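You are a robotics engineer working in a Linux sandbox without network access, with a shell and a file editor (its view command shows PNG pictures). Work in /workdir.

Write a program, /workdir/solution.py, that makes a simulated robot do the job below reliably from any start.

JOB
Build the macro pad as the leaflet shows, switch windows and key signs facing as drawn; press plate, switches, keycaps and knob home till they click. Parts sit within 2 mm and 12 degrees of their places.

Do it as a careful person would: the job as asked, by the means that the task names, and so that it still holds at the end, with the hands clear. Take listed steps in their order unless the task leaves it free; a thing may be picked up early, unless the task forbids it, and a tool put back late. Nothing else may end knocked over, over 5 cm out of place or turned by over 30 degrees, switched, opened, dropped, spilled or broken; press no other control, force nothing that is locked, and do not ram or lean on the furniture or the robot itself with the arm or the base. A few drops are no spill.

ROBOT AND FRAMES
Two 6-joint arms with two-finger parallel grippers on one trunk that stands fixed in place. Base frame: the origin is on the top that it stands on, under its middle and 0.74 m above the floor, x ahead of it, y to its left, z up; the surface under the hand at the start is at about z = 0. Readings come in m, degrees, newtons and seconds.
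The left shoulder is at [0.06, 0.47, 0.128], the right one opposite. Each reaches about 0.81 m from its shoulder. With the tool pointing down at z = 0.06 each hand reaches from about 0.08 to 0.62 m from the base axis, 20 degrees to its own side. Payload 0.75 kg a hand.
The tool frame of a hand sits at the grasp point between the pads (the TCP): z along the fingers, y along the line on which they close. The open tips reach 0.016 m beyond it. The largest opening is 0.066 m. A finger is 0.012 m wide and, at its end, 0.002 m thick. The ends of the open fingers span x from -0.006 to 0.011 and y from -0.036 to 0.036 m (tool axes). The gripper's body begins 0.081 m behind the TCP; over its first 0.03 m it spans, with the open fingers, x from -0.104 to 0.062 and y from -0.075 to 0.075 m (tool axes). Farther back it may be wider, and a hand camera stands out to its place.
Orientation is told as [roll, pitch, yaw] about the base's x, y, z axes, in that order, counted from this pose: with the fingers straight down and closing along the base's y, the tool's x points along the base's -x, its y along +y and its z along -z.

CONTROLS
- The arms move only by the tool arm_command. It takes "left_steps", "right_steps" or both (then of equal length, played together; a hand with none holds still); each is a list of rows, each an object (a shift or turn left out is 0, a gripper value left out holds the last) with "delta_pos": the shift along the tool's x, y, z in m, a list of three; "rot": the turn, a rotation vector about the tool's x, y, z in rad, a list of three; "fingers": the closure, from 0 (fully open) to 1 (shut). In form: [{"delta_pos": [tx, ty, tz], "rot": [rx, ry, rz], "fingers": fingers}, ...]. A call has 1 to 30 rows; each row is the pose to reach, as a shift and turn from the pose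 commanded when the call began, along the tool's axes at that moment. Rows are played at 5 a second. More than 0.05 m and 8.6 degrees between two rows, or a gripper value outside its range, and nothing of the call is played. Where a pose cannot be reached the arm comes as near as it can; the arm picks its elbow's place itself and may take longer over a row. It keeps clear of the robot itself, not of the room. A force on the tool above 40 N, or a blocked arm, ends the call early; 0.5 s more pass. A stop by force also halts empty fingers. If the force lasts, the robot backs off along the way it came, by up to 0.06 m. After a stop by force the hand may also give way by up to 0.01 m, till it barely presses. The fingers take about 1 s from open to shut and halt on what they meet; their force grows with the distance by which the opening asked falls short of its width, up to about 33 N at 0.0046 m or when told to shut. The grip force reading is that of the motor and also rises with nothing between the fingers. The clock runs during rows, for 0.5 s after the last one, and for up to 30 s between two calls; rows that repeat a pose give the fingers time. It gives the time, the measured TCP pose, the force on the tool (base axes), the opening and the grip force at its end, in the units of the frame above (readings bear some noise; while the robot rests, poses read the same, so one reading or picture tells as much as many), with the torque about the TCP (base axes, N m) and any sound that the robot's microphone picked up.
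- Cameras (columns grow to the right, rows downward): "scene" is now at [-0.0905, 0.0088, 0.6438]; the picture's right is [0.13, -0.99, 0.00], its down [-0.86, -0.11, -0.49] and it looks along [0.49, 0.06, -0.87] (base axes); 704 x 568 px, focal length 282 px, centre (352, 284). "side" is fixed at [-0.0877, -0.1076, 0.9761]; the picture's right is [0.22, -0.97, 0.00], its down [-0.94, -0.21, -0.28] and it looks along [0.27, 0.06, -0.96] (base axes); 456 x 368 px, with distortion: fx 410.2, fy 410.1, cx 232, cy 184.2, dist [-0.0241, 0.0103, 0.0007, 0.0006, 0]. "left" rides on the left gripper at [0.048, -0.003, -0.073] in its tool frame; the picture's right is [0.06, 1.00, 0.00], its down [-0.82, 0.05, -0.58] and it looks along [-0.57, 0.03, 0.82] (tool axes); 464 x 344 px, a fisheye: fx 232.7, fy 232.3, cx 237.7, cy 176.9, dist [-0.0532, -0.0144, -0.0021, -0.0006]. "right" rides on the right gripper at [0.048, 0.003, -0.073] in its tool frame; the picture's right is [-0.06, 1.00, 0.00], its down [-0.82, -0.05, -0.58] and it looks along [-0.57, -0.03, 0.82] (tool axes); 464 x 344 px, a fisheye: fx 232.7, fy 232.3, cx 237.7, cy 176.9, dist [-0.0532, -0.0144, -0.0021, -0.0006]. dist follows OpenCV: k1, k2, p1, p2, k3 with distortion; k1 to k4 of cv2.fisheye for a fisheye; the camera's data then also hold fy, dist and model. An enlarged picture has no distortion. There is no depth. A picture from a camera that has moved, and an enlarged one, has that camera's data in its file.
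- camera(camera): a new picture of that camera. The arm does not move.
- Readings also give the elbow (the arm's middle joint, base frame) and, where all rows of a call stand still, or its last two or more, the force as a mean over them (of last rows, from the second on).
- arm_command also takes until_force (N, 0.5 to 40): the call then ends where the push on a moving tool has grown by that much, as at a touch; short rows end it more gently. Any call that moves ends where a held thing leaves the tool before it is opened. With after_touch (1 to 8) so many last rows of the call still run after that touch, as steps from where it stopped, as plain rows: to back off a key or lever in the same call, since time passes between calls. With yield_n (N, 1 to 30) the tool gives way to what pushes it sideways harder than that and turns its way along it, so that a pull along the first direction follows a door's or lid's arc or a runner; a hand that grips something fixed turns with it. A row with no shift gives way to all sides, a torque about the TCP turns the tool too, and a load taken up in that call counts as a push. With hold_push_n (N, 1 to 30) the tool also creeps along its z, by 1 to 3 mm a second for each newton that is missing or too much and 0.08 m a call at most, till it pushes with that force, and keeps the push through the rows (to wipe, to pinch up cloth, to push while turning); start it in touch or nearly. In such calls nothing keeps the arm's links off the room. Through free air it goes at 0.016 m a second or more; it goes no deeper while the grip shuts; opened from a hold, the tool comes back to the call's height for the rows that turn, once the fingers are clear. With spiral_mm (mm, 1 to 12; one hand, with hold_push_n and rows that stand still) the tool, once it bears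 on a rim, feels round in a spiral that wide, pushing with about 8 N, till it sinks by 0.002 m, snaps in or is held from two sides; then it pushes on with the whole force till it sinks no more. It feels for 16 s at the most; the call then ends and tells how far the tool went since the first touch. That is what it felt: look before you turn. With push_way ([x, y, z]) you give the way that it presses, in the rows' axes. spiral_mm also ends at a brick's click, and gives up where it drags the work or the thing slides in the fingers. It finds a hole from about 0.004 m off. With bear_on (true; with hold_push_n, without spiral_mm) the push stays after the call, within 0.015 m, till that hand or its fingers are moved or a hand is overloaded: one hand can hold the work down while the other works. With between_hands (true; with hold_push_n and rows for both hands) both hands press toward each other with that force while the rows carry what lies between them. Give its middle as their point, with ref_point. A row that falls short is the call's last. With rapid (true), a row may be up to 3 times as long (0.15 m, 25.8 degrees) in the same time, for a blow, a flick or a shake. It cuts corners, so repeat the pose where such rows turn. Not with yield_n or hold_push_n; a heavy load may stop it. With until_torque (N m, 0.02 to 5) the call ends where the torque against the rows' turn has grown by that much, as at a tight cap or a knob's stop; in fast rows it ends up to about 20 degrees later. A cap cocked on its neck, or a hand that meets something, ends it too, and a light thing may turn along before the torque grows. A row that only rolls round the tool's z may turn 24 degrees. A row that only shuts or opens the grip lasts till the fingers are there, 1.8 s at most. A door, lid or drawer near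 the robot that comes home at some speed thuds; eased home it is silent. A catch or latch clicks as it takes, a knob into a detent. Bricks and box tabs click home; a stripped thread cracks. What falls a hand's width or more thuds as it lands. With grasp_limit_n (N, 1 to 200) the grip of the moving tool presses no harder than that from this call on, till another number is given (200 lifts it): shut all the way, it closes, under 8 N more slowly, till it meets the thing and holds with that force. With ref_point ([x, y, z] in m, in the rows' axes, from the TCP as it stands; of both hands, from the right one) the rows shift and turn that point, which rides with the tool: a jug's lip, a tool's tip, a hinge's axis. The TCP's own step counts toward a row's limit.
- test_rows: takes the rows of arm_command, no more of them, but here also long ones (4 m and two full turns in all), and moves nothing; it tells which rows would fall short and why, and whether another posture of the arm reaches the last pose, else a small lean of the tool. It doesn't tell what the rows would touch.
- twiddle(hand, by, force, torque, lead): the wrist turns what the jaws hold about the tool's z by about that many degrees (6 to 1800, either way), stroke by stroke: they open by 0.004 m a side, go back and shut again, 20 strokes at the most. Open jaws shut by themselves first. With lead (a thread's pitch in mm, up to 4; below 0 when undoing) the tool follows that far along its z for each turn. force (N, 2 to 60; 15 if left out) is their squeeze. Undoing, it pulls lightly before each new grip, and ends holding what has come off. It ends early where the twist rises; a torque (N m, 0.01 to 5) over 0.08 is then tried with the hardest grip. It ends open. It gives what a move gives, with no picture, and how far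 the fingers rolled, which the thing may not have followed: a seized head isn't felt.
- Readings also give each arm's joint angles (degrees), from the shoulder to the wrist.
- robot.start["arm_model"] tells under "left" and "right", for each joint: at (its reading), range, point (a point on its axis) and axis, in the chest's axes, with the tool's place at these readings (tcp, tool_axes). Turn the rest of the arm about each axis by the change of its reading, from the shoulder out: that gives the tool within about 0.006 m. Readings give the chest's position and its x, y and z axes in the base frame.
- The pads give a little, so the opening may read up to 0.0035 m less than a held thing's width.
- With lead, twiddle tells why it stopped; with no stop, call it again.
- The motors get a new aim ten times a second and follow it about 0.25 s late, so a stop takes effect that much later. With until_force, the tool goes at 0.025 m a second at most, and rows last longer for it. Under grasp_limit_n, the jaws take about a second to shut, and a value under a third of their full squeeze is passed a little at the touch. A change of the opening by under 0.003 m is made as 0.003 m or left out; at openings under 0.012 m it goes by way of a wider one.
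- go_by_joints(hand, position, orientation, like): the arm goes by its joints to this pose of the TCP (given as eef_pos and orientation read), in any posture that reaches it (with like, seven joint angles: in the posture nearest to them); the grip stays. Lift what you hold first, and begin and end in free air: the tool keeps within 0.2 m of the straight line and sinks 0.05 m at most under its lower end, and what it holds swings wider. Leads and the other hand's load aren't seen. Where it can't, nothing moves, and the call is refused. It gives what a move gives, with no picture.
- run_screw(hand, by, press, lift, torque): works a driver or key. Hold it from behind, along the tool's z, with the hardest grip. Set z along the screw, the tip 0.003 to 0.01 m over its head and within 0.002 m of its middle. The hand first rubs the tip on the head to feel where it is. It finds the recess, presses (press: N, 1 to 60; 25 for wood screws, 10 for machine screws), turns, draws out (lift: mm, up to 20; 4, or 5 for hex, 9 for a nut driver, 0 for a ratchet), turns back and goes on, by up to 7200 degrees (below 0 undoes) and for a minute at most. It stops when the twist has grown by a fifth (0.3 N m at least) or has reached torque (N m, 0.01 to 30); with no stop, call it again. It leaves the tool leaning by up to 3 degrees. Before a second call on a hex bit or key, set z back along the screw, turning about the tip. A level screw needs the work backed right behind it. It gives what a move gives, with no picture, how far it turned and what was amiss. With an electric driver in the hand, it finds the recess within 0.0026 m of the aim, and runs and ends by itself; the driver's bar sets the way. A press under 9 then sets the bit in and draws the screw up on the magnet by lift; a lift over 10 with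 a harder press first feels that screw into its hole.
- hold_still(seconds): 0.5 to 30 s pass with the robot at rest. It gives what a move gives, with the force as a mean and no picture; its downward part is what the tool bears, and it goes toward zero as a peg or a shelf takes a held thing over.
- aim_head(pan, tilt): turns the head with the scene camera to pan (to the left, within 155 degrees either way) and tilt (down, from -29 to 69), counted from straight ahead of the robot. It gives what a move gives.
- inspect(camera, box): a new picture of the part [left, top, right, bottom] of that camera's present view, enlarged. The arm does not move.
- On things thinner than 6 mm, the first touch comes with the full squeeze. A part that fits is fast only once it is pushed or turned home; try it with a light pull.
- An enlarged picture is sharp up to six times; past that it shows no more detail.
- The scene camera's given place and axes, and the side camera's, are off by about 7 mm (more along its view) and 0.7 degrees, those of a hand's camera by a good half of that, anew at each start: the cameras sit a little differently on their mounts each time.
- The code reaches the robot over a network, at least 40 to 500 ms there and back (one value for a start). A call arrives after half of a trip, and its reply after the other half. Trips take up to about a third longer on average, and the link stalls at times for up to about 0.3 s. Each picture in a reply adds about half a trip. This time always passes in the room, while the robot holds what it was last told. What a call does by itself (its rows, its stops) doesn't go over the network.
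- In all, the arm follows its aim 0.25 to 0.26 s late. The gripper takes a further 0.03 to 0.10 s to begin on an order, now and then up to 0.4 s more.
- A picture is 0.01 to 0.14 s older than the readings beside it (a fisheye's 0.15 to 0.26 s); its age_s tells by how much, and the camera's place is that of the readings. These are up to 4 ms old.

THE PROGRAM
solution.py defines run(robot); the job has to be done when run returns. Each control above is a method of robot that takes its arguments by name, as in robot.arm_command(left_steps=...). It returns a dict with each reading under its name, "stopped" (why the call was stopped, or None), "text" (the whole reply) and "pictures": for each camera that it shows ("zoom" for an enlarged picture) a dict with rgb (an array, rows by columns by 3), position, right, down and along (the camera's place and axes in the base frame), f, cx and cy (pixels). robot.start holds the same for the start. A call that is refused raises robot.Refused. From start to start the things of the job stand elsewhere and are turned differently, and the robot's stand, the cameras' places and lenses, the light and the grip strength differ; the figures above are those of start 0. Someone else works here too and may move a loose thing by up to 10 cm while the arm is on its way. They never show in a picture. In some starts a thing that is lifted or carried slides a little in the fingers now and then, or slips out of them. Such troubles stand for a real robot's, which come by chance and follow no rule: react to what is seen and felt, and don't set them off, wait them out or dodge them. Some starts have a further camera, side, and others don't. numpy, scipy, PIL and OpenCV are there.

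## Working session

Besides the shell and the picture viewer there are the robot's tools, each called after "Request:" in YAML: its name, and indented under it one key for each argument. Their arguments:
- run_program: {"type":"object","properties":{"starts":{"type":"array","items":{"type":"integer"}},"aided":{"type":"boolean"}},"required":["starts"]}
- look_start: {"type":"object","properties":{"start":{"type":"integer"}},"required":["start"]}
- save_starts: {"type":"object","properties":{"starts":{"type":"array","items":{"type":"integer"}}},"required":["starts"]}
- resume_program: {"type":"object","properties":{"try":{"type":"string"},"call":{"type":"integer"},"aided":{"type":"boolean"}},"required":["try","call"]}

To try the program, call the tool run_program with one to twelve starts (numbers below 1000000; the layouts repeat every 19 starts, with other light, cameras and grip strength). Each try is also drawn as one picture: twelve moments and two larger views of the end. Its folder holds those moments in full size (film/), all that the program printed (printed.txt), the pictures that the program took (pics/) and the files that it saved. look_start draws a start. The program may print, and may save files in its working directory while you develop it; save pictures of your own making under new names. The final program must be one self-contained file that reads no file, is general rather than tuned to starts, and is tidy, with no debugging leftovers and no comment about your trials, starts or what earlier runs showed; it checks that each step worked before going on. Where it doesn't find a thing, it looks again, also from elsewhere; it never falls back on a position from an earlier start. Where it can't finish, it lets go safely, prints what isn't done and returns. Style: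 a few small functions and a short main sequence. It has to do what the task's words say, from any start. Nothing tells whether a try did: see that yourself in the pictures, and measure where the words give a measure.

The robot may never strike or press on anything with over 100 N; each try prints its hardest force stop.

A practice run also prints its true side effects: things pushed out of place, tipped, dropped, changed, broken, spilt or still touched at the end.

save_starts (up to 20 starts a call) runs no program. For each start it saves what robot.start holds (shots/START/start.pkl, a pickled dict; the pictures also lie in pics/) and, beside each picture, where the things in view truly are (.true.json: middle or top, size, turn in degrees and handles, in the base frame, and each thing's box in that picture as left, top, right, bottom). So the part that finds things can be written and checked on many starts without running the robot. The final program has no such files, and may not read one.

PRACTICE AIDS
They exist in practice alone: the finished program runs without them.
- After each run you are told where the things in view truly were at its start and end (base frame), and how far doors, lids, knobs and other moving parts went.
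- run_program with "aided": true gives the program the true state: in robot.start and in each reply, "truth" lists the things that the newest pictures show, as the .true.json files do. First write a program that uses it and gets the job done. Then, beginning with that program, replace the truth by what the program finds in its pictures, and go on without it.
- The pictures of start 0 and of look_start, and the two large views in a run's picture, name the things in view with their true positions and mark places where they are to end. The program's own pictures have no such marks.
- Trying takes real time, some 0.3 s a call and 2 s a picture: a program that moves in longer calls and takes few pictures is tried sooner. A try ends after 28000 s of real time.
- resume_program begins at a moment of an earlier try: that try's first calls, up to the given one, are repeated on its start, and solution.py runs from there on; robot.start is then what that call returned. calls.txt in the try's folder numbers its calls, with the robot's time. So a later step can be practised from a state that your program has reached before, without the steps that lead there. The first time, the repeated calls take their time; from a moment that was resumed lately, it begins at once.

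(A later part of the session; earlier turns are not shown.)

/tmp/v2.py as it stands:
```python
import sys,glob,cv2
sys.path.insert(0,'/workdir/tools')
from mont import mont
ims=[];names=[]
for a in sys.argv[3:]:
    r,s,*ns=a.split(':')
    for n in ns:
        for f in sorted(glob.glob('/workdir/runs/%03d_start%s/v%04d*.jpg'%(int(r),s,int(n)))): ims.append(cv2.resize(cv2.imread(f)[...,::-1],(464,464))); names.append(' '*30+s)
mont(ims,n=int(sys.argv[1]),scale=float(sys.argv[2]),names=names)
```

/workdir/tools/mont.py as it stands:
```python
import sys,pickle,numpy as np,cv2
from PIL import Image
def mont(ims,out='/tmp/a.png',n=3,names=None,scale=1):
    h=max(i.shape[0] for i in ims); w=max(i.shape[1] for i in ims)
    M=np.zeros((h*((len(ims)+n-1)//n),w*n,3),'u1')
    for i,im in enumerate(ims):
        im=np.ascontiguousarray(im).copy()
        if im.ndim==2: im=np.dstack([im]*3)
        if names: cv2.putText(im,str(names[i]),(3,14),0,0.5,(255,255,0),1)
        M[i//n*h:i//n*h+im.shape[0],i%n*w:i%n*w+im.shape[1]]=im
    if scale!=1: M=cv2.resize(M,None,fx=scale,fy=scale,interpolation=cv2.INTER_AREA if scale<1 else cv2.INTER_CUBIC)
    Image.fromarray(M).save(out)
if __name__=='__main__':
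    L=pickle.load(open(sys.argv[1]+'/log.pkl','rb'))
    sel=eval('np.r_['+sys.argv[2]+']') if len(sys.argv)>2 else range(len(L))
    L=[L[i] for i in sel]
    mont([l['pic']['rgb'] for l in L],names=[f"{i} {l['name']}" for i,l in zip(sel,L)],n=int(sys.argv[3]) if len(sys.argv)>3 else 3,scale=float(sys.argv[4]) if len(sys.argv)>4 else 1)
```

Request:
run_program:
  starts: [38,39,40,41,42,43,44,47,48,52,53,54]

```text
start 38: the program ran to its end; ended at 1205 s after 702 calls; force stops 0; side effects: none; picture: runs/034_start38/film.png
truly, at the start (base frame, m): green circuit board middle [0.156, 0.258, 0.023], turned 112.0 degrees; brass switch plate middle [0.3, 0.195, 0.018], turned -90.0 degrees; red pad switch middle [0.388, 0.081, 0.007], turned 179.0 degrees; red pad switch middle [0.304, -0.082, 0.019], turned -60.0 degrees; red pad switch middle [0.329, -0.151, 0.018], turned -150.0 degrees; red pad switch middle [0.386, -0.21, 0.008], turned 122.0 degrees; blue pad switch middle [0.362, -0.088, 0.019], turned 176.0 degrees; blue pad switch middle [0.28, -0.199, 0.018], turned 88.0 degrees; blue pad switch middle [0.362, -0.201, 0.019], turned -164.0 degrees; blue pad switch middle [0.299, -0.26, 0.021], turned -90.0 degrees; white pad keycap middle [0.226, -0.226, 0.016], turned -61.0 degrees; green pad keycap middle [0.073, -0.126, 0.006], turned -41.0 degrees; teal pad keycap middle [0.235, -0.331, 0.006], turned -178.0 degrees; purple pad keycap middle [0.106, -0.231, 0.006], turned -118.0 degrees; red pad keycap middle [0.199, -0.332, 0.006], turned -97.0 degrees; yellow pad keycap middle [0.118, -0.025, 0.006], turned -68.0 degrees
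truly, at the end (base frame, m): green circuit board middle [0.24, 0.001, 0.033], turned -90.0 degrees; brass switch plate middle [0.239, 0.001, 0.028], turned -90.0 degrees; red pad switch middle [0.23, 0.024, 0.03], turned -90.0 degrees; red pad switch middle [0.23, 0.063, 0.03], turned -90.0 degrees; red pad switch middle [0.23, 0.043, 0.03], turned -90.0 degrees; red pad switch middle [0.386, -0.21, 0.008], turned 122.0 degrees; blue pad switch middle [0.362, -0.088, 0.019], turned 176.0 degrees; blue pad switch middle [0.28, -0.199, 0.018], turned 88.0 degrees; blue pad switch middle [0.362, -0.201, 0.019], turned -164.0 degrees; blue pad switch middle [0.299, -0.26, 0.021], turned -90.0 degrees; white pad keycap middle [0.226, -0.226, 0.016], turned -61.0 degrees; green pad keycap middle [0.073, -0.126, 0.006], turned -41.0 degrees; teal pad keycap middle [0.235, -0.331, 0.006], turned -178.0 degrees; purple pad keycap middle [0.106, -0.231, 0.006], turned -118.0 degrees; red pad keycap middle [0.199, -0.332, 0.006], turned -97.0 degrees; yellow pad keycap middle [0.118, -0.025, 0.006], turned -68.0 degrees
Not done: the red switch could not be fitted. Still to be fitted: red switch, blue switch, white cap, green cap, teal cap, purple cap, red cap, yellow cap, orange cap, pink cap, knob
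Ended 5 calls 700 cpu 488

start 39: the program ran to its end; ended at 2257 s after 1214 calls; force stops 2, the hardest at 42 N; side effects: none; picture: runs/034_start39/film.png
truly, at the start (base frame, m): green circuit board middle [0.179, 0.251, 0.02], turned -161.0 degrees; brass switch plate middle [0.35, 0.245, 0.018], turned -90.0 degrees; red pad switch middle [0.361, 0.052, 0.019], turned -53.0 degrees; red pad switch middle [0.434, 0.133, 0.009], turned -47.0 degrees; red pad switch middle [0.41, -0.068, 0.019], turned -98.0 degrees; red pad switch middle [0.404, -0.308, 0.008], turned 7.0 degrees; blue pad switch middle [0.41, -0.105, 0.019], turned 162.0 degrees; blue pad switch middle [0.334, -0.063, 0.019], turned 62.0 degrees; blue pad switch middle [0.378, -0.043, 0.019], turned 152.0 degrees; blue pad switch middle [0.321, -0.172, 0.017], turned -10.0 degrees; white pad keycap middle [0.222, 0.097, 0.016], turned -90.0 degrees; green pad keycap middle [0.169, -0.143, 0.006], turned -78.0 degrees; teal pad keycap middle [0.162, -0.286, 0.006], turned -145.0 degrees; purple pad keycap middle [0.122, -0.094, 0.006], turned -178.0 degrees; red pad keycap middle [0.301, -0.298, 0.006], turned -131.0 degrees; yellow pad keycap middle [0.21, -0.19, 0.016], turned -159.0 degrees
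truly, at the end (base frame, m): green circuit board middle [0.29, 0.05, 0.033], turned -90.0 degrees; brass switch plate middle [0.289, 0.049, 0.028], turned -90.0 degrees; red pad switch middle [0.28, 0.111, 0.03], turned -90.0 degrees; red pad switch middle [0.28, 0.092, 0.03], turned -90.0 degrees; red pad switch middle [0.28, 0.073, 0.03], turned -90.0 degrees; red pad switch middle [0.28, 0.054, 0.03], turned -90.0 degrees; blue pad switch middle [0.28, 0.026, 0.03], turned -90.0 degrees; blue pad switch middle [0.28, 0.007, 0.03], turned -89.0 degrees; blue pad switch middle [0.28, -0.012, 0.03], turned -90.0 degrees; blue pad switch middle [0.299, 0.007, 0.03], turned -89.0 degrees; white pad keycap middle [0.28, 0.111, 0.041], turned -90.0 degrees; green pad keycap middle [0.28, 0.092, 0.041], turned -90.0 degrees; teal pad keycap middle [0.28, 0.073, 0.041], turned -90.0 degrees; purple pad keycap middle [0.28, 0.054, 0.041], turned -90.0 degrees; red pad keycap middle [0.28, 0.026, 0.041], turned -90.0 degrees; yellow pad keycap middle [0.28, 0.007, 0.041], turned -90.0 degrees
Done 19 calls 1211 cpu 391

start 40: the program ran to its end; ended at 730 s after 437 calls; force stops 0; side effects: none; picture: runs/034_start40/film.png
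truly, at the start (base frame, m): green circuit board middle [0.178, 0.259, 0.021], turned -18.0 degrees; brass switch plate middle [0.3, 0.245, 0.018], turned -90.0 degrees; red pad switch middle [0.38, -0.129, 0.007], turned 3.0 degrees; red pad switch middle [0.385, 0.094, 0.009], turned -67.0 degrees; red pad switch middle [0.315, -0.131, 0.019], turned -15.0 degrees; red pad switch middle [0.289, -0.262, 0.008], turned -4.0 degrees; blue pad switch middle [0.343, 0.142, 0.019], turned 77.0 degrees; blue pad switch middle [0.387, -0.145, 0.008], turned 93.0 degrees; blue pad switch middle [0.356, 0.053, 0.019], turned 79.0 degrees; blue pad switch middle [0.417, -0.205, 0.007], turned 45.0 degrees; white pad keycap middle [0.042, -0.083, 0.006], turned -83.0 degrees; green pad keycap middle [0.143, -0.143, 0.016], turned 158.0 degrees; teal pad keycap middle [0.22, -0.294, 0.006], turned 84.0 degrees; purple pad keycap middle [0.179, 0.022, 0.016], turned -100.0 degrees; red pad keycap middle [0.108, -0.239, 0.006], turned -170.0 degrees; yellow pad keycap middle [0.063, -0.143, 0.006], turned 59.0 degrees
truly, at the end (base frame, m): green circuit board middle [0.24, 0.051, 0.033], turned -90.0 degrees; brass switch plate middle [0.24, 0.051, 0.028], turned -90.0 degrees; red pad switch middle [0.38, -0.129, 0.007], turned 3.0 degrees; red pad switch middle [0.23, 0.113, 0.03], turned -89.0 degrees; red pad switch middle [0.315, -0.039, 0.017], turned -95.0 degrees; red pad switch middle [0.23, 0.094, 0.03], turned -90.0 degrees; blue pad switch middle [0.343, 0.142, 0.019], turned 77.0 degrees; blue pad switch middle [0.387, -0.145, 0.008], turned 93.0 degrees; blue pad switch middle [0.356, 0.053, 0.019], turned 79.0 degrees; blue pad switch middle [0.417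, -0.205, 0.007], turned 45.0 degrees; white pad keycap middle [0.042, -0.083, 0.006], turned -83.0 degrees; green pad keycap middle [0.143, -0.143, 0.016], turned 158.0 degrees; teal pad keycap middle [0.22, -0.294, 0.006], turned 84.0 degrees; purple pad keycap middle [0.179, 0.022, 0.016], turned -100.0 degrees; red pad keycap middle [0.108, -0.239, 0.006], turned -170.0 degrees; yellow pad keycap middle [0.063, -0.143, 0.006], turned 59.0 degrees
Not done: the red switch could not be fitted. Still to be fitted: red switch, blue switch, white cap, green cap, teal cap, purple cap, red cap, yellow cap, orange cap, pink cap, knob
Ended 4 calls 435 cpu 224

start 41: the program ran to its end; ended at 5447 s after 2620 calls; force stops 0; side effects: none; picture: runs/034_start41/film.png
truly, at the start (base frame, m): green circuit board middle [0.145, 0.184, 0.021], turned -174.0 degrees; brass switch plate middle [0.3, 0.195, 0.018], turned -90.0 degrees; red pad switch middle [0.383, 0.008, 0.009], turned 61.0 degrees; red pad switch middle [0.364, -0.111, 0.019], turned -164.0 degrees; red pad switch middle [0.417, -0.157, 0.008], turned 151.0 degrees; red pad switch middle [0.38, -0.292, 0.009], turned 179.0 degrees; blue pad switch middle [0.316, -0.13, 0.019], turned -90.0 degrees; blue pad switch middle [0.331, 0.036, 0.019], turned 50.0 degrees; blue pad switch middle [0.316, -0.039, 0.019], turned 141.0 degrees; blue pad switch middle [0.268, -0.235, 0.019], turned 2.0 degrees; white pad keycap middle [0.145, -0.162, 0.016], turned -19.0 degrees; green pad keycap middle [0.225, -0.185, 0.016], turned -153.0 degrees; teal pad keycap middle [0.107, -0.267, 0.006], turned -90.0 degrees; purple pad keycap middle [0.109, -0.115, 0.006], turned -135.0 degrees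; red pad keycap middle [0.224, -0.258, 0.016], turned 144.0 degrees; yellow pad keycap middle [-0.005, -0.074, 0.006], turned 40.0 degrees
truly, at the end (base frame, m): green circuit board middle [0.24, 0.0, 0.033], turned -90.0 degrees; brass switch plate middle [0.24, 0.0, 0.028], turned -90.0 degrees; red pad switch middle [0.23, 0.005, 0.03], turned -90.0 degrees; red pad switch middle [0.231, 0.062, 0.03], turned -90.0 degrees; red pad switch middle [0.231, 0.024, 0.03], turned -90.0 degrees; red pad switch middle [0.231, 0.043, 0.03], turned -91.0 degrees; blue pad switch middle [0.249, -0.042, 0.03], turned -90.0 degrees; blue pad switch middle [0.23, -0.042, 0.03], turned -90.0 degrees; blue pad switch middle [0.23, -0.023, 0.03], turned -90.0 degrees; blue pad switch middle [0.23, -0.061, 0.03], turned -90.0 degrees; white pad keycap middle [0.231, 0.062, 0.041], turned -90.0 degrees; green pad keycap middle [0.231, 0.043, 0.041], turned -91.0 degrees; teal pad keycap middle [0.231, 0.024, 0.041], turned -90.0 degrees; purple pad keycap middle [0.23, 0.005, 0.041], turned -89.0 degrees; red pad keycap middle [0.23, -0.023, 0.041], turned -90.0 degrees; yellow pad keycap middle [-0.005, -0.074, 0.006], turned 40.0 degrees
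Ended 15 calls 2604 cpu 1743

start 42: the program ran to its end; ended at 2588 s after 1608 calls; force stops 1, the hardest at 43 N; side effects: none; picture: runs/034_start42/film.png
truly, at the start (base frame, m): green circuit board middle [0.184, 0.246, 0.021], turned 13.0 degrees; brass switch plate middle [0.35, 0.295, 0.018], turned -90.0 degrees; red pad switch middle [0.374, 0.008, 0.019], turned -147.0 degrees; red pad switch middle [0.323, -0.04, 0.018], turned 109.0 degrees; red pad switch middle [0.367, 0.139, 0.019], turned 57.0 degrees; red pad switch middle [0.374, -0.151, 0.017], turned 99.0 degrees; blue pad switch middle [0.437, 0.021, 0.009], turned -147.0 degrees; blue pad switch middle [0.436, -0.047, 0.008], turned 156.0 degrees; blue pad switch middle [0.454, -0.05, 0.007], turned -22.0 degrees; blue pad switch middle [0.367, -0.127, 0.017], turned 92.0 degrees; white pad keycap middle [0.161, -0.132, 0.006], turned -170.0 degrees; green pad keycap middle [0.241, -0.119, 0.016], turned 98.0 degrees; teal pad keycap middle [0.291, -0.176, 0.016], turned 41.0 degrees; purple pad keycap middle [0.291, -0.137, 0.016], turned 143.0 degrees; red pad keycap middle [0.199, -0.238, 0.006], turned 160.0 degrees; yellow pad keycap middle [0.129, 0.028, 0.006], turned -89.0 degrees
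truly, at the end (base frame, m): green circuit board middle [0.289, 0.1, 0.033], turned -90.0 degrees; brass switch plate middle [0.289, 0.1, 0.028], turned -90.0 degrees; red pad switch middle [0.28, 0.123, 0.03], turned -90.0 degrees; red pad switch middle [0.28, 0.142, 0.03], turned -90.0 degrees; red pad switch middle [0.28, 0.161, 0.03], turned -90.0 degrees; red pad switch middle [0.28, 0.104, 0.03], turned -90.0 degrees; blue pad switch middle [0.28, 0.076, 0.03], turned -90.0 degrees; blue pad switch middle [0.28, 0.038, 0.03], turned -90.0 degrees; blue pad switch middle [0.299, 0.057, 0.03], turned -90.0 degrees; blue pad switch middle [0.28, 0.057, 0.03], turned -90.0 degrees; white pad keycap middle [0.28, 0.161, 0.041], turned -89.0 degrees; green pad keycap middle [0.28, 0.142, 0.041], turned -90.0 degrees; teal pad keycap middle [0.28, 0.123, 0.041], turned -90.0 degrees; purple pad keycap middle [0.28, 0.104, 0.041], turned -91.0 degrees; red pad keycap middle [0.28, 0.076, 0.041], turned -90.0 degrees; yellow pad keycap middle [0.28, 0.057, 0.041], turned -90.0 degrees
Done 19 calls 1597 cpu 754

start 43: the program ran to its end; ended at 2347 s after 1516 calls; force stops 2, the hardest at 43 N; side effects: none; picture: runs/034_start43/film.png
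truly, at the start (base frame, m): green circuit board middle [0.159, 0.21, 0.016], turned -76.0 degrees; brass switch plate middle [0.35, 0.195, 0.018], turned -90.0 degrees; red pad switch middle [0.412, -0.053, 0.019], turned -25.0 degrees; red pad switch middle [0.374, -0.061, 0.019], turned -97.0 degrees; red pad switch middle [0.377, 0.091, 0.019], turned 64.0 degrees; red pad switch middle [0.323, -0.141, 0.019], turned -54.0 degrees; blue pad switch middle [0.437, -0.114, 0.008], turned -18.0 degrees; blue pad switch middle [0.361, -0.093, 0.019], turned -107.0 degrees; blue pad switch middle [0.434, 0.096, 0.007], turned -128.0 degrees; blue pad switch middle [0.335, -0.226, 0.018], turned -122.0 degrees; white pad keycap middle [0.212, -0.102, 0.016], turned -57.0 degrees; green pad keycap middle [0.181, -0.185, 0.01], turned 1.0 degrees; teal pad keycap middle [0.235, -0.348, 0.006], turned 19.0 degrees; purple pad keycap middle [0.054, -0.112, 0.006], turned 95.0 degrees; red pad keycap middle [0.143, -0.277, 0.006], turned -35.0 degrees; yellow pad keycap middle [0.202, 0.009, 0.016], turned 81.0 degrees
truly, at the end (base frame, m): green circuit board middle [0.29, 0.001, 0.033], turned -90.0 degrees; brass switch plate middle [0.29, 0.0, 0.028], turned -90.0 degrees; red pad switch middle [0.281, 0.043, 0.03], turned -90.0 degrees; red pad switch middle [0.281, 0.024, 0.03], turned -90.0 degrees; red pad switch middle [0.281, 0.062, 0.03], turned -90.0 degrees; red pad switch middle [0.281, 0.005, 0.03], turned -90.0 degrees; blue pad switch middle [0.281, -0.043, 0.03], turned -90.0 degrees; blue pad switch middle [0.281, -0.024, 0.03], turned -90.0 degrees; blue pad switch middle [0.281, -0.062, 0.03], turned -89.0 degrees; blue pad switch middle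 [0.3, -0.043, 0.03], turned -90.0 degrees; white pad keycap middle [0.281, 0.062, 0.041], turned -89.0 degrees; green pad keycap middle [0.281, 0.043, 0.041], turned -89.0 degrees; teal pad keycap middle [0.281, 0.024, 0.041], turned -89.0 degrees; purple pad keycap middle [0.281, 0.005, 0.041], turned -89.0 degrees; red pad keycap middle [0.281, -0.024, 0.041], turned -90.0 degrees; yellow pad keycap middle [0.281, -0.043, 0.041], turned -89.0 degrees
Done 19 calls 1513 cpu 627

start 44: the program ran to its end; ended at 2215 s after 1356 calls; force stops 1, the hardest at 42 N; side effects: none; picture: runs/034_start44/film.png
truly, at the start (base frame, m): green circuit board middle [0.257, 0.332, 0.028], turned 22.0 degrees; brass switch plate middle [0.35, 0.295, 0.018], turned -90.0 degrees; red pad switch middle [0.329, -0.03, 0.019], turned -108.0 degrees; red pad switch middle [0.431, 0.114, 0.008], turned -82.0 degrees; red pad switch middle [0.393, -0.116, 0.021], turned -90.0 degrees; red pad switch middle [0.456, -0.144, 0.008], turned -113.0 degrees; blue pad switch middle [0.356, 0.032, 0.019], turned 47.0 degrees; blue pad switch middle [0.349, -0.072, 0.021], turned -90.0 degrees; blue pad switch middle [0.396, -0.003, 0.019], turned -72.0 degrees; blue pad switch middle [0.305, -0.111, 0.019], turned 123.0 degrees; white pad keycap middle [0.115, -0.141, 0.006], turned 136.0 degrees; green pad keycap middle [0.24, -0.061, 0.016], turned -1.0 degrees; teal pad keycap middle [0.172, -0.221, 0.006], turned 174.0 degrees; purple pad keycap middle [0.212, 0.048, 0.016], turned -92.0 degrees; red pad keycap middle [0.267, -0.219, 0.006], turned 180.0 degrees; yellow pad keycap middle [0.209, 0.17, 0.016], turned 6.0 degrees
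truly, at the end (base frame, m): green circuit board middle [0.29, 0.1, 0.033], turned -90.0 degrees; brass switch plate middle [0.29, 0.1, 0.028], turned -90.0 degrees; red pad switch middle [0.28, 0.162, 0.03], turned -90.0 degrees; red pad switch middle [0.28, 0.104, 0.03], turned -90.0 degrees; red pad switch middle [0.28, 0.142, 0.03], turned -90.0 degrees; red pad switch middle [0.28, 0.123, 0.03], turned -90.0 degrees; blue pad switch middle [0.28, 0.076, 0.03], turned -90.0 degrees; blue pad switch middle [0.299, 0.057, 0.03], turned -90.0 degrees; blue pad switch middle [0.28, 0.038, 0.03], turned -90.0 degrees; blue pad switch middle [0.28, 0.057, 0.03], turned -90.0 degrees; white pad keycap middle [0.28, 0.162, 0.041], turned -90.0 degrees; green pad keycap middle [0.28, 0.142, 0.041], turned -90.0 degrees; teal pad keycap middle [0.28, 0.123, 0.041], turned -89.0 degrees; purple pad keycap middle [0.28, 0.104, 0.041], turned -90.0 degrees; red pad keycap middle [0.28, 0.076, 0.041], turned -91.0 degrees; yellow pad keycap middle [0.28, 0.057, 0.041], turned -90.0 degrees
Done 19 calls 1349 cpu 440

start 47: the program ran to its end; ended at 1673 s after 1058 calls; force stops 0; side effects: none; picture: runs/034_start47/film.png
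truly, at the start (base frame, m): green circuit board middle [0.205, -0.003, 0.021], turned -94.0 degrees; brass switch plate middle [0.35, 0.245, 0.018], turned -90.0 degrees; red pad switch middle [0.456, -0.071, 0.007], turned 84.0 degrees; red pad switch middle [0.328, -0.071, 0.018], turned 85.0 degrees; red pad switch middle [0.437, 0.0, 0.009], turned 175.0 degrees; red pad switch middle [0.418, -0.227, 0.019], turned -10.0 degrees; blue pad switch middle [0.432, 0.213, 0.009], turned 122.0 degrees; blue pad switch middle [0.344, -0.03, 0.019], turned 147.0 degrees; blue pad switch middle [0.415, 0.054, 0.019], turned 72.0 degrees; blue pad switch middle [0.306, -0.061, 0.019], turned -173.0 degrees; white pad keycap middle [0.138, -0.077, 0.006], turned 79.0 degrees; green pad keycap middle [0.232, -0.12, 0.016], turned 36.0 degrees; teal pad keycap middle [0.237, -0.21, 0.016], turned 0.0 degrees; purple pad keycap middle [0.261, -0.081, 0.016], turned -177.0 degrees; red pad keycap middle [0.249, -0.251, 0.01], turned -177.0 degrees; yellow pad keycap middle [0.191, -0.103, 0.016], turned 147.0 degrees
truly, at the end (base frame, m): green circuit board middle [0.289, 0.05, 0.033], turned -90.0 degrees; brass switch plate middle [0.289, 0.051, 0.028], turned -90.0 degrees; red pad switch middle [0.279, 0.075, 0.03], turned -90.0 degrees; red pad switch middle [0.366, 0.092, 0.017], turned -1.0 degrees; red pad switch middle [0.279, 0.094, 0.03], turned -90.0 degrees; red pad switch middle [0.279, 0.113, 0.03], turned -90.0 degrees; blue pad switch middle [0.432, 0.213, 0.009], turned 122.0 degrees; blue pad switch middle [0.344, -0.03, 0.019], turned 147.0 degrees; blue pad switch middle [0.415, 0.054, 0.019], turned 72.0 degrees; blue pad switch middle [0.306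, -0.061, 0.019], turned -173.0 degrees; white pad keycap middle [0.138, -0.077, 0.006], turned 79.0 degrees; green pad keycap middle [0.232, -0.12, 0.016], turned 36.0 degrees; teal pad keycap middle [0.237, -0.21, 0.016], turned 0.0 degrees; purple pad keycap middle [0.261, -0.081, 0.016], turned -177.0 degrees; red pad keycap middle [0.249, -0.255, 0.006], turned -180.0 degrees; yellow pad keycap middle [0.191, -0.103, 0.016], turned 147.0 degrees
Not done: the red switch could not be fitted. Still to be fitted: red switch, blue switch, white cap, green cap, teal cap, purple cap, red cap, yellow cap, orange cap, pink cap, knob
Ended 5 calls 1056 cpu 371

start 48: the program ran to its end; ended at 2008 s after 1289 calls; force stops 1, the hardest at 41 N; side effects: none; picture: runs/034_start48/film.png
truly, at the start (base frame, m): green circuit board middle [0.157, 0.252, 0.021], turned -144.0 degrees; brass switch plate middle [0.3, 0.195, 0.018], turned -90.0 degrees; red pad switch middle [0.347, 0.061, 0.019], turned 79.0 degrees; red pad switch middle [0.309, -0.019, 0.019], turned -131.0 degrees; red pad switch middle [0.386, -0.216, 0.009], turned 150.0 degrees; red pad switch middle [0.392, -0.286, 0.008], turned -4.0 degrees; blue pad switch middle [0.307, -0.073, 0.019], turned 91.0 degrees; blue pad switch middle [0.313, -0.135, 0.019], turned -130.0 degrees; blue pad switch middle [0.34, -0.094, 0.019], turned -9.0 degrees; blue pad switch middle [0.272, -0.336, 0.008], turned -95.0 degrees; white pad keycap middle [0.104, -0.178, 0.006], turned 50.0 degrees; green pad keycap middle [0.093, -0.066, 0.006], turned 123.0 degrees; teal pad keycap middle [0.066, -0.284, 0.006], turned -177.0 degrees; purple pad keycap middle [0.155, 0.019,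 0.016], turned -171.0 degrees; red pad keycap middle [0.187, -0.289, 0.016], turned 121.0 degrees; yellow pad keycap middle [0.212, -0.229, 0.016], turned -42.0 degrees
truly, at the end (base frame, m): green circuit board middle [0.24, 0.0, 0.033], turned -90.0 degrees; brass switch plate middle [0.239, 0.0, 0.028], turned -90.0 degrees; red pad switch middle [0.23, 0.023, 0.03], turned -90.0 degrees; red pad switch middle [0.23, 0.042, 0.03], turned -90.0 degrees; red pad switch middle [0.23, 0.061, 0.03], turned -89.0 degrees; red pad switch middle [0.23, 0.004, 0.03], turned -90.0 degrees; blue pad switch middle [0.23, -0.062, 0.03], turned -90.0 degrees; blue pad switch middle [0.23, -0.043, 0.03], turned -90.0 degrees; blue pad switch middle [0.23, -0.024, 0.03], turned -90.0 degrees; blue pad switch middle [0.249, -0.043, 0.03], turned -90.0 degrees; white pad keycap middle [0.23, 0.061, 0.041], turned -89.0 degrees; green pad keycap middle [0.23, 0.042, 0.041], turned -90.0 degrees; teal pad keycap middle [0.23, 0.023, 0.041], turned -87.0 degrees; purple pad keycap middle [0.23, 0.004, 0.041], turned -90.0 degrees; red pad keycap middle [0.23, -0.024, 0.041], turned -90.0 degrees; yellow pad keycap middle [0.23, -0.043, 0.041], turned -90.0 degrees
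Done 19 calls 1287 cpu 464

start 52: the program ran to its end; ended at 3102 s after 1955 calls; force stops 0; side effects: none; picture: runs/034_start52/film.png
truly, at the start (base frame, m): green circuit board middle [0.188, 0.169, 0.021], turned 108.0 degrees; brass switch plate middle [0.35, 0.245, 0.018], turned -90.0 degrees; red pad switch middle [0.36, -0.03, 0.019], turned -6.0 degrees; red pad switch middle [0.412, -0.095, 0.019], turned -17.0 degrees; red pad switch middle [0.354, 0.006, 0.019], turned 100.0 degrees; red pad switch middle [0.413, -0.18, 0.019], turned 92.0 degrees; blue pad switch middle [0.402, 0.085, 0.019], turned 41.0 degrees; blue pad switch middle [0.453, -0.156, 0.007], turned 150.0 degrees; blue pad switch middle [0.432, -0.001, 0.009], turned -79.0 degrees; blue pad switch middle [0.295, -0.28, 0.007], turned -54.0 degrees; white pad keycap middle [0.16, -0.02, 0.006], turned 6.0 degrees; green pad keycap middle [0.136, -0.153, 0.006], turned -89.0 degrees; teal pad keycap middle [0.136, -0.219, 0.006], turned -41.0 degrees; purple pad keycap middle [0.225, -0.165, 0.016], turned 159.0 degrees; red pad keycap middle [0.227, -0.281, 0.006], turned -52.0 degrees; yellow pad keycap middle [0.196, 0.006, 0.016], turned -33.0 degrees
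truly, at the end (base frame, m): green circuit board middle [0.289, 0.049, 0.033], turned -90.0 degrees; brass switch plate middle [0.289, 0.05, 0.028], turned -90.0 degrees; red pad switch middle [0.28, 0.093, 0.03], turned -90.0 degrees; red pad switch middle [0.28, 0.074, 0.03], turned -91.0 degrees; red pad switch middle [0.28, 0.112, 0.03], turned -90.0 degrees; red pad switch middle [0.28, 0.055, 0.03], turned -90.0 degrees; blue pad switch middle [0.28, 0.026, 0.03], turned -90.0 degrees; blue pad switch middle [0.299, 0.007, 0.03], turned -90.0 degrees; blue pad switch middle [0.28, 0.007, 0.03], turned -90.0 degrees; blue pad switch middle [0.28, -0.012, 0.03], turned -89.0 degrees; white pad keycap middle [0.28, 0.112, 0.041], turned -90.0 degrees; green pad keycap middle [0.28, 0.093, 0.041], turned -90.0 degrees; teal pad keycap middle [0.28, 0.074, 0.041], turned -90.0 degrees; purple pad keycap middle [0.28, 0.055, 0.041], turned -91.0 degrees; red pad keycap middle [0.28, 0.026, 0.041], turned -90.0 degrees; yellow pad keycap middle [0.28, 0.007, 0.041], turned -90.0 degrees
Done 19 calls 1940 cpu 718

start 53: the program ran to its end; ended at 2312 s after 1517 calls; force stops 0; side effects: none; picture: runs/034_start53/film.png
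truly, at the start (base frame, m): green circuit board middle [0.265, 0.229, 0.027], turned 51.0 degrees; brass switch plate middle [0.35, 0.195, 0.018], turned -90.0 degrees; red pad switch middle [0.388, 0.088, 0.019], turned -25.0 degrees; red pad switch middle [0.325, -0.181, 0.018], turned 99.0 degrees; red pad switch middle [0.45, -0.177, 0.008], turned -34.0 degrees; red pad switch middle [0.41, -0.253, 0.018], turned 152.0 degrees; blue pad switch middle [0.419, -0.096, 0.019], turned -65.0 degrees; blue pad switch middle [0.411, -0.063, 0.019], turned -21.0 degrees; blue pad switch middle [0.359, -0.059, 0.019], turned 78.0 degrees; blue pad switch middle [0.33, -0.228, 0.019], turned 44.0 degrees; white pad keycap middle [0.222, -0.062, 0.016], turned -82.0 degrees; green pad keycap middle [0.216, -0.105, 0.016], turned 53.0 degrees; teal pad keycap middle [0.206, -0.271, 0.016], turned 154.0 degrees; purple pad keycap middle [0.274, -0.2, 0.016], turned 94.0 degrees; red pad keycap middle [0.161, -0.316, 0.006], turned 72.0 degrees; yellow pad keycap middle [0.162, -0.113, 0.006], turned -143.0 degrees
truly, at the end (base frame, m): green circuit board middle [0.289, 0.0, 0.033], turned -90.0 degrees; brass switch plate middle [0.29, 0.0, 0.028], turned -90.0 degrees; red pad switch middle [0.28, 0.062, 0.03], turned -90.0 degrees; red pad switch middle [0.28, 0.004, 0.03], turned -90.0 degrees; red pad switch middle [0.28, 0.023, 0.03], turned -90.0 degrees; red pad switch middle [0.28, 0.042, 0.03], turned -90.0 degrees; blue pad switch middle [0.28, -0.043, 0.03], turned -89.0 degrees; blue pad switch middle [0.299, -0.043, 0.03], turned -90.0 degrees; blue pad switch middle [0.28, -0.024, 0.03], turned -90.0 degrees; blue pad switch middle [0.281, -0.062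, 0.03], turned -90.0 degrees; white pad keycap middle [0.28, 0.062, 0.041], turned -89.0 degrees; green pad keycap middle [0.28, 0.042, 0.041], turned -90.0 degrees; teal pad keycap middle [0.28, 0.023, 0.041], turned -89.0 degrees; purple pad keycap middle [0.28, 0.004, 0.041], turned -89.0 degrees; red pad keycap middle [0.28, -0.024, 0.041], turned -90.0 degrees; yellow pad keycap middle [0.28, -0.043, 0.041], turned -89.0 degrees
Done 19 calls 1510 cpu 528

start 54: the program ran to its end; ended at 2248 s after 1506 calls; force stops 0; side effects: none; picture: runs/034_start54/film.png
truly, at the start (base frame, m): green circuit board middle [0.205, 0.267, 0.023], turned 35.0 degrees; brass switch plate middle [0.35, 0.245, 0.018], turned -90.0 degrees; red pad switch middle [0.344, 0.055, 0.019], turned -46.0 degrees; red pad switch middle [0.375, -0.162, 0.019], turned -57.0 degrees; red pad switch middle [0.348, 0.0, 0.019], turned 146.0 degrees; red pad switch middle [0.4, -0.295, 0.008], turned -112.0 degrees; blue pad switch middle [0.437, 0.049, 0.009], turned 49.0 degrees; blue pad switch middle [0.418, 0.092, 0.019], turned 24.0 degrees; blue pad switch middle [0.353, 0.101, 0.019], turned -180.0 degrees; blue pad switch middle [0.375, -0.207, 0.018], turned -94.0 degrees; white pad keycap middle [0.092, -0.112, 0.006], turned -166.0 degrees; green pad keycap middle [0.234, 0.044, 0.016], turned 166.0 degrees; teal pad keycap middle [0.137, -0.245, 0.006], turned -121.0 degrees; purple pad keycap middle [0.204, 0.144, 0.016], turned 25.0 degrees; red pad keycap middle [0.219, -0.271, 0.006], turned -132.0 degrees; yellow pad keycap middle [0.211, -0.01, 0.016], turned -141.0 degrees
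truly, at the end (base frame, m): green circuit board middle [0.29, 0.05, 0.033], turned -90.0 degrees; brass switch plate middle [0.29, 0.05, 0.028], turned -90.0 degrees; red pad switch middle [0.281, 0.093, 0.03], turned -90.0 degrees; red pad switch middle [0.281, 0.073, 0.03], turned -90.0 degrees; red pad switch middle [0.281, 0.112, 0.03], turned -90.0 degrees; red pad switch middle [0.281, 0.054, 0.03], turned -90.0 degrees; blue pad switch middle [0.28, 0.026, 0.03], turned -90.0 degrees; blue pad switch middle [0.28, 0.007, 0.03], turned -90.0 degrees; blue pad switch middle [0.299, 0.007, 0.03], turned -90.0 degrees; blue pad switch middle [0.28, -0.012, 0.03], turned -90.0 degrees; white pad keycap middle [0.281, 0.112, 0.041], turned -90.0 degrees; green pad keycap middle [0.281, 0.093, 0.041], turned -90.0 degrees; teal pad keycap middle [0.281, 0.073, 0.041], turned -90.0 degrees; purple pad keycap middle [0.281, 0.054, 0.041], turned -90.0 degrees; red pad keycap middle [0.28, 0.026, 0.041], turned -90.0 degrees; yellow pad keycap middle [0.28, 0.007, 0.041], turned -90.0 degrees
Done 19 calls 1504 cpu 405
```

```bash
cd /workdir; python3 tools/sum.py 34 14 | grep -v "REFUSED\|STOP@" | cut -c1-130 | sed 's/Still to be.*Ended/Ended/'
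```

```text
38 ['Not done: the red switch could not be fitted. Still to be fitted: red switch, blue switch, white cap, green cap, teal cap, pu
      0:it is not in its seat@76
      4:it cannot be gripped where it lies@268
      4:it cannot be gripped where it lies@283
      4:it cannot be gripped where it lies@298
      4:it cannot be gripped where it lies@313
      4:it cannot be gripped where it lies@334
      4:it cannot be gripped where it lies@345
      4:something is in the fingers' way@507
      5:it cannot be gripped where it lies@576
      5:it cannot be gripped where it lies@591
      5:it cannot be gripped where it lies@606
      5:it cannot be gripped where it lies@621
      5:it cannot be gripped where it lies@632
      5:it cannot be gripped where it lies@675
      ... 16
39 ['Done 19 calls 1211 cpu 391'] {'survey': 1, 'scan': 28, 'spiral': 6, 'set': 6}
      5:the fingers do not close on it@315
      9:it is not where it was seen@511
      9:the fingers do not close on it@559
      12:it is too far off for this hand to press@788
      16:it has not clicked@1015
      17:it has not clicked@1149
      ... 9
40 ['Not done: the red switch could not be fitted. Still to be fitted: red switch, blue switch, white cap, green cap, teal cap, pu
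      3:it is not where it was seen@194
      4:it cannot be gripped where it lies@302
      4:it is not where it was seen@322
      4:it cannot be gripped where it lies@344
      4:it cannot be gripped where it lies@360
      4:it cannot be gripped where it lies@380
      4:it cannot be gripped where it lies@400
      4:it cannot be gripped where it lies@416
      4:something is in the fingers' way@432
      ... 9
41 ['Ended 15 calls 2604 cpu 1743'] {'survey': 5, 'scan': 302, 'spiral': 4, 'set': 4}
      15:it is nowhere within reach@1398
      ... 17
42 ['Done 19 calls 1597 cpu 754'] {'survey': 7, 'scan': 51, 'set': 13, 'spiral': 4, 'blocked': 2}
      3:it is not where it was seen@171
      5:it is not where it was seen@358
      7:it is not where it was seen@554
      8:the hand does not get there@708
      9:it is not where it was seen@860
      12:the hand does not get there@1145
      ... 19
43 ['Done 19 calls 1513 cpu 627'] {'survey': 5, 'scan': 39, 'set': 10, 'spiral': 7}
      3:the hand does not get there@182
      4:it is not in its seat@310
      5:it does not go in@455
      7:the hand does not get there@605
      10:it has not clicked@1068
      11:it has not clicked@1130
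      ... 9
44 ['Done 19 calls 1349 cpu 440'] {'survey': 4, 'scan': 27, 'spiral': 7, 'set': 6}
      12:the hand does not get there@866
      14:it is too far off for this hand to press@999
      16:it has not clicked@1133
      ... 9
47 ['Not done: the red switch could not be fitted. Still to be fitted: red switch, blue switch, white cap, green cap, teal cap, pu
      3:something is in the fingers' way@280
      3:it does not go in@357
      3:it does not go in@459
      3:it does not go in@572
      3:it does not go in@697
      4:it cannot be gripped where it lies@802
      4:it is not seen in the fingers@881
      5:it cannot be gripped where it lies@1007
      5:there is no free spot for it@1039
      5:there is no free spot for it@1039
      5:there is no free spot for it@1039
      5:there is no free spot for it@1039
      5:there is no free spot for it@1039
      5:there is no free spot for it@1039
      ... 15
48 ['Done 19 calls 1287 cpu 464'] {'survey': 2, 'scan': 29, 'spiral': 8, 'set': 5}
      3:it does not go in@262
      10:stopped (right hand): the held thing left the tool; the comm@696
      12:it has not clicked@896
      15:stopped (right hand): the held thing left the tool; the comm@1019
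52 ['Done 19 calls 1940 cpu 718'] {'survey': 5, 'scan': 82, 'spiral': 11, 'set': 12, 'blocked': 1}
      3:it does not go in@289
      4:it is too far off for this hand to press@402
      7:something is in the fingers' way@551
      7:the hand does not get there@593
      9:it is not where it was seen@842
      9:the hand does not get there@859
      10:it is not where it was seen@1023
      10:it is not where it was seen@1079
      ... 25
53 ['Done 19 calls 1510 cpu 528'] {'survey': 1, 'scan': 42, 'spiral': 2, 'set': 14}
      4:stopped (left hand): the held thing left the tool; the comma@268
      16:it has shifted in the fingers@1109
      16:stopped (left hand): the held thing left the tool; the comma@1140
      17:stopped (right hand): the held thing left the tool; the comm@1349
      ... 12
54 ['Done 19 calls 1504 cpu 405'] {'survey': 2, 'scan': 27, 'set': 5, 'spiral': 8, 'blocked': 1}
      0:the hand does not get there@65
      1:stopped (left hand): the held thing left the tool; the comma@168
      4:it is too far off for this hand to press@356
      8:the fingers do not close on it@639
      12:it is too far off for this hand to press@1012
      18:something is in the fingers' way@1413
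      18:the hand does not get there@1426
again board 13 [0.71 0.72 0.81 0.87 0.89]
again cap 93 [0.29 0.42 0.74 0.86 0.96]
again knob 15 [0.22 0.32 0.49 0.56 0.6 ]
again plate 12 [0.74 0.75 0.79 0.83 0.84]
again switch 194 [0.02 0.33 0.69 0.94 0.98]
again white 25 [0.07 0.21 0.55 0.72 0.76]
click cap {'press14': 7, 'press21': 32, 'press28': 1, 'press36': 1, 'push': 14, 'reach': 1, 'spiral': 3, 'touch': 1}
click knob {'press14': 2, 'press21': 3, 'press28': 2, 'push': 1}
click plate {'press14': 1, 'press21': 9, 'press28': 2}
click switch {'press14': 35, 'push': 21, 'reach': 1, 'spiral': 15, 'touch': 8}
click white {'press21': 7, 'push': 1, 'reach': 1}
held board 26 [0.66 0.69 0.83 0.9  0.9 ]
held cap 150 [0.57 0.66 0.76 0.87 0.9 ]
held knob 18 [0.56 0.57 0.6  0.64 0.64]
held plate 26 [0.74 0.8  0.86 0.9  0.9 ]
held switch 247 [0.23 0.64 0.75 0.87 0.9 ]
held white 25 [0.61 0.62 0.69 0.8  0.87]
off board 13 [0.7  0.76 1.9  5.96 6.8 ]
off cap 71 [0.2  0.3  0.6  1.15 4.7 ]
off knob 8 [0.7  0.77 1.2  1.8  1.9 ]
off plate 12 [0.5  0.72 1.2  3.22 4.1 ]
off switch 83 [0.2  0.21 0.6  1.09 1.1 ]
off white 11 [0.7  0.75 1.   3.65 6.1 ]
pad board 26 [0.46 0.58 0.8  0.84 0.86]
pad cap 134 [0.66 0.69 0.78 0.84 0.85]
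pad knob 16 [0.74 0.75 0.78 0.81 0.81]
pad plate 26 [0.6  0.62 0.74 0.81 0.82]
pad switch 193 [0.54 0.68 0.76 0.81 0.85]
pad white 20 [0.71 0.73 0.77 0.8  0.8 ]
seated board 13 [0.71 0.73 0.81 0.85 0.86]
seated cap 71 [0.34 0.7  0.85 0.93 0.94]
seated knob 8 [0.61 0.63 0.7  0.73 0.74]
seated plate 12 [0.77 0.79 0.87 0.91 0.92]
seated switch 83 [0.55 0.63 0.76 0.9  0.92]
seated white 11 [0.36 0.47 0.8  0.92 0.93]
settle 611 [ 1.  1.  2.  9. 12.]
```

```bash
cd /workdir; sed -n '/=== step 5 /,$p' runs/034_start38/log.txt | cut -c1-150 | head -40; echo; sed -n '/=== step 4 /,$p' runs/034_start40/log.txt | cut -c1-150 | head -60
```

```text
=== step 5 red switch attempt 0 call 558
    569 right scan [214. 142. -20.] red switch 0.82 [214. 145. -20.] t31; blue switch 0.36 [205. 121. -10.] t2;
    569 grip 107 right lean 19 in part 12
    576 again [ 3.83  2.32 -2.55  0.56  0.61  0.79] 0.61 t31
red switch: it cannot be gripped where it lies
=== step 5 red switch attempt 1 call 576
    584 right scan [213. 142. -20.] red switch 0.80 [215. 144. -20.] t31; blue switch 0.37 [206. 120. -10.] t1;
    584 grip 237 right lean 41 in part 72
    591 again [ 3.02  1.51 -5.02 -0.54  1.26 -1.04] 0.46 t32
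red switch: it cannot be gripped where it lies
=== step 5 red switch attempt 2 call 591
    599 right scan [215. 142. -22.] red switch 0.77 [214. 139. -14.] t33; blue switch 0.56 [206. 117.  -8.] t3;
    599 grip 87 right lean 21 in part 12
    606 again [ 5.19 -2.99 -8.44 -0.41 -1.01 -0.35] 0.63 t32
red switch: it cannot be gripped where it lies
=== step 5 red switch attempt 3 call 606
    614 right scan [213. 142. -20.] red switch 0.81 [214. 143. -20.] t31; blue switch 0.36 [205. 119. -10.] t1;
    614 grip 241 right lean 41 in part 72
    621 again [ 3.33  1.52 -4.93 -0.34  1.43 -0.88] 0.45 t32
red switch: it cannot be gripped where it lies
=== step 5 red switch attempt 4 call 621
    629 right scan [215. 142. -22.] red switch 0.81 [215. 144. -20.] t31; blue switch 0.37 [206. 120. -10.] t1;
    629 grip 206 right lean 11 in part 42
    632 again [ 3.44  0.45 -1.32  0.34  0.39 -0.02] 0.82 t31
red switch: it cannot be gripped where it lies
=== step 5 red switch attempt 5 call 632
    640 right scan [213. 142. -20.] red switch 0.81 [214. 142. -20.] t31;
    646 right scan [213. 142. -20.] red switch 0.79 [212. 142. -20.] t33; blue switch 0.47 [204. 118. -10.] t2;
survey red cap 0.87 [331. -41.]; orange cap 0.86 [186. -10.]; green cap 0.85 [ 126. -166.]; teal cap 0.82 [331.  -4.]; purple cap 0.79 [ 231. -134.]; 
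    660 right scan [258.  58.  -4.] blue switch 0.60 [260.  54.  -4.] t3;
    663 right scan [199.  41. -12.] blue switch 0.75 [200.  36. -12.] t72;
    668 right scan [210. 147. -20.] red switch 0.71 [215. 145. -20.] t31; blue switch 0.39 [206. 121. -10.] t1;
    668 grip 176 right lean 19 in part 12
    675 again [ 5.42  1.74 -2.54  0.64  0.16  0.72] 0.61 t31
red switch: it cannot be gripped where it lies
=== step 5 red switch attempt 6 call 675
    683 right scan [213. 141. -21.] red switch 0.82 [215. 144. -20.] t31; blue switch 0.38 [206. 120. -10.] t1;
    683 grip 206 right lean 11 in part 42
    686 again [ 3.    0.81 -1.38  0.24  0.7   0.14] 0.82 t32
red switch: it cannot be gripped where it lies

=== step 4 red switch attempt 0 call 281
    292 right scan [177. 134. -12.] red switch 0.64 [179. 135. -12.] t122; blue switch 0.51 [198. 144. -21.] t38; knob 0.37 [177. 133. -10.] t90;
    292 grip 201 left lean 44 in part 78
    302 again [ 4.78  8.47  3.81 -1.82  0.27  1.52] 0.37 t123
red switch: it cannot be gripped where it lies
=== step 4 red switch attempt 1 call 302
    312 right scan [180. 140. -22.] blue switch 0.51 [197. 144. -20.] t31; red switch 0.46 [181. 139. -12.] t121;
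    312 grip 201 left lean 43 in part 78
    322 again [ 1.33  6.87  5.67 -2.42 -0.05 -2.04] 0.27 t123
red switch: it is not where it was seen
=== step 4 red switch attempt 2 call 322
    332 right scan [181. 139. -12.] red switch 0.69 [181. 135. -12.] t122; blue switch 0.62 [197. 144. -20.] t35;
    332 grip 203 right lean 38 in part 84
    338 again [ 3.05  7.71  5.73 -1.37 -0.35  1.55] 0.48 t123
    338 grip 264 right lean 3 in part 120
    344 again [-0.97  4.41  2.44  0.27  0.27 -0.36] 0.50 t123
red switch: it cannot be gripped where it lies
=== step 4 red switch attempt 3 call 344
    348 right scan [180. 137. -19.] red switch 0.52 [183. 137. -12.] t118;
    348 grip 195 right lean 40 in part 78
    354 again [ 1.    6.74  7.29 -5.39 -0.5   1.6 ] 0.45 t123
    354 grip 259 right lean 3 in part 120
    360 again [-0.92  4.47  2.57  0.22  0.29 -0.51] 0.51 t123
red switch: it cannot be gripped where it lies
=== step 4 red switch attempt 4 call 360
    368 right scan [180. 137. -18.] red switch 0.64 [179. 135. -12.] t122; blue switch 0.55 [198. 144. -20.] t36; knob 0.37 [177. 133. -10.] t90; knob
    368 grip 205 right lean 38 in part 84
    374 again [ 2.18  8.58  3.86 -0.94 -0.37  1.64] 0.48 t123
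    374 grip 259 right lean 3 in part 120
    380 again [-0.99  4.39  2.74  0.31  0.41 -0.51] 0.51 t123
red switch: it cannot be gripped where it lies
=== step 4 red switch attempt 5 call 380
    388 right scan [180. 137. -18.] red switch 0.64 [179. 135. -12.] t122; blue switch 0.54 [198. 144. -20.] t37; knob 0.35 [176. 133. -10.] t90;
    388 grip 205 right lean 38 in part 84
    394 again [ 2.4   8.45  3.64 -0.9  -0.07  1.44] 0.46 t123
    394 grip 254 right lean 3 in part 120
    400 again [-0.85  4.42  3.26  0.2   0.49 -0.52] 0.51 t123
red switch: it cannot be gripped where it lies
=== step 4 red switch attempt 6 call 400
    404 right scan [180. 137. -19.] red switch 0.55 [183. 137. -12.] t118;
    404 grip 195 right lean 40 in part 78
    410 again [ 1.16  6.47  7.55 -4.61 -0.92  1.07] 0.44 t123
    410 grip 258 right lean 3 in part 120
    416 again [-0.86  4.57  2.44  0.09  0.36 -0.5 ] 0.50 t123
red switch: it cannot be gripped where it lies
=== step 4 red switch attempt 7 call 416
    420 right scan [180. 137. -18.] red switch 0.68 [182. 135. -12.] t121; blue switch 0.61 [197. 144. -20.] t30;
    420 grip 201 right lean 37 in part 84
    426 again [ 2.89  6.84  7.18 -1.93 -0.2   1.  ] 0.48 t123
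    426 grip 267 right lean 3 in part 120
    429 again [-0.63  4.11  2.3   0.36  0.37 -0.47] 0.51 t123
    429 grip 289 right lean 3 in part 126
      settled 1 [ 0.06  0.9   0.14  0.03 -0.25 -0.24]
    432 blocked tip [180.8  137.68 -19.32] F [1.7 2.1 2.2] w 23.8 t 725 stopped in row 3 (right hand): F; the commanded po
red switch: something is in the fingers' way
Not done: the red switch could not be fitted. Still to be fitted: red switch, blue switch, white cap, green cap, teal cap, purple cap, red cap, yellow
== checkpoint 435 built 4 cpu 224
Ended 4 calls 435 cpu 224
```

```bash
cd /workdir; python3 /tmp/v2.py 4 1 34:38:569:576:591:632 34:40:292:302:338:344
```

```text
(no output)
```

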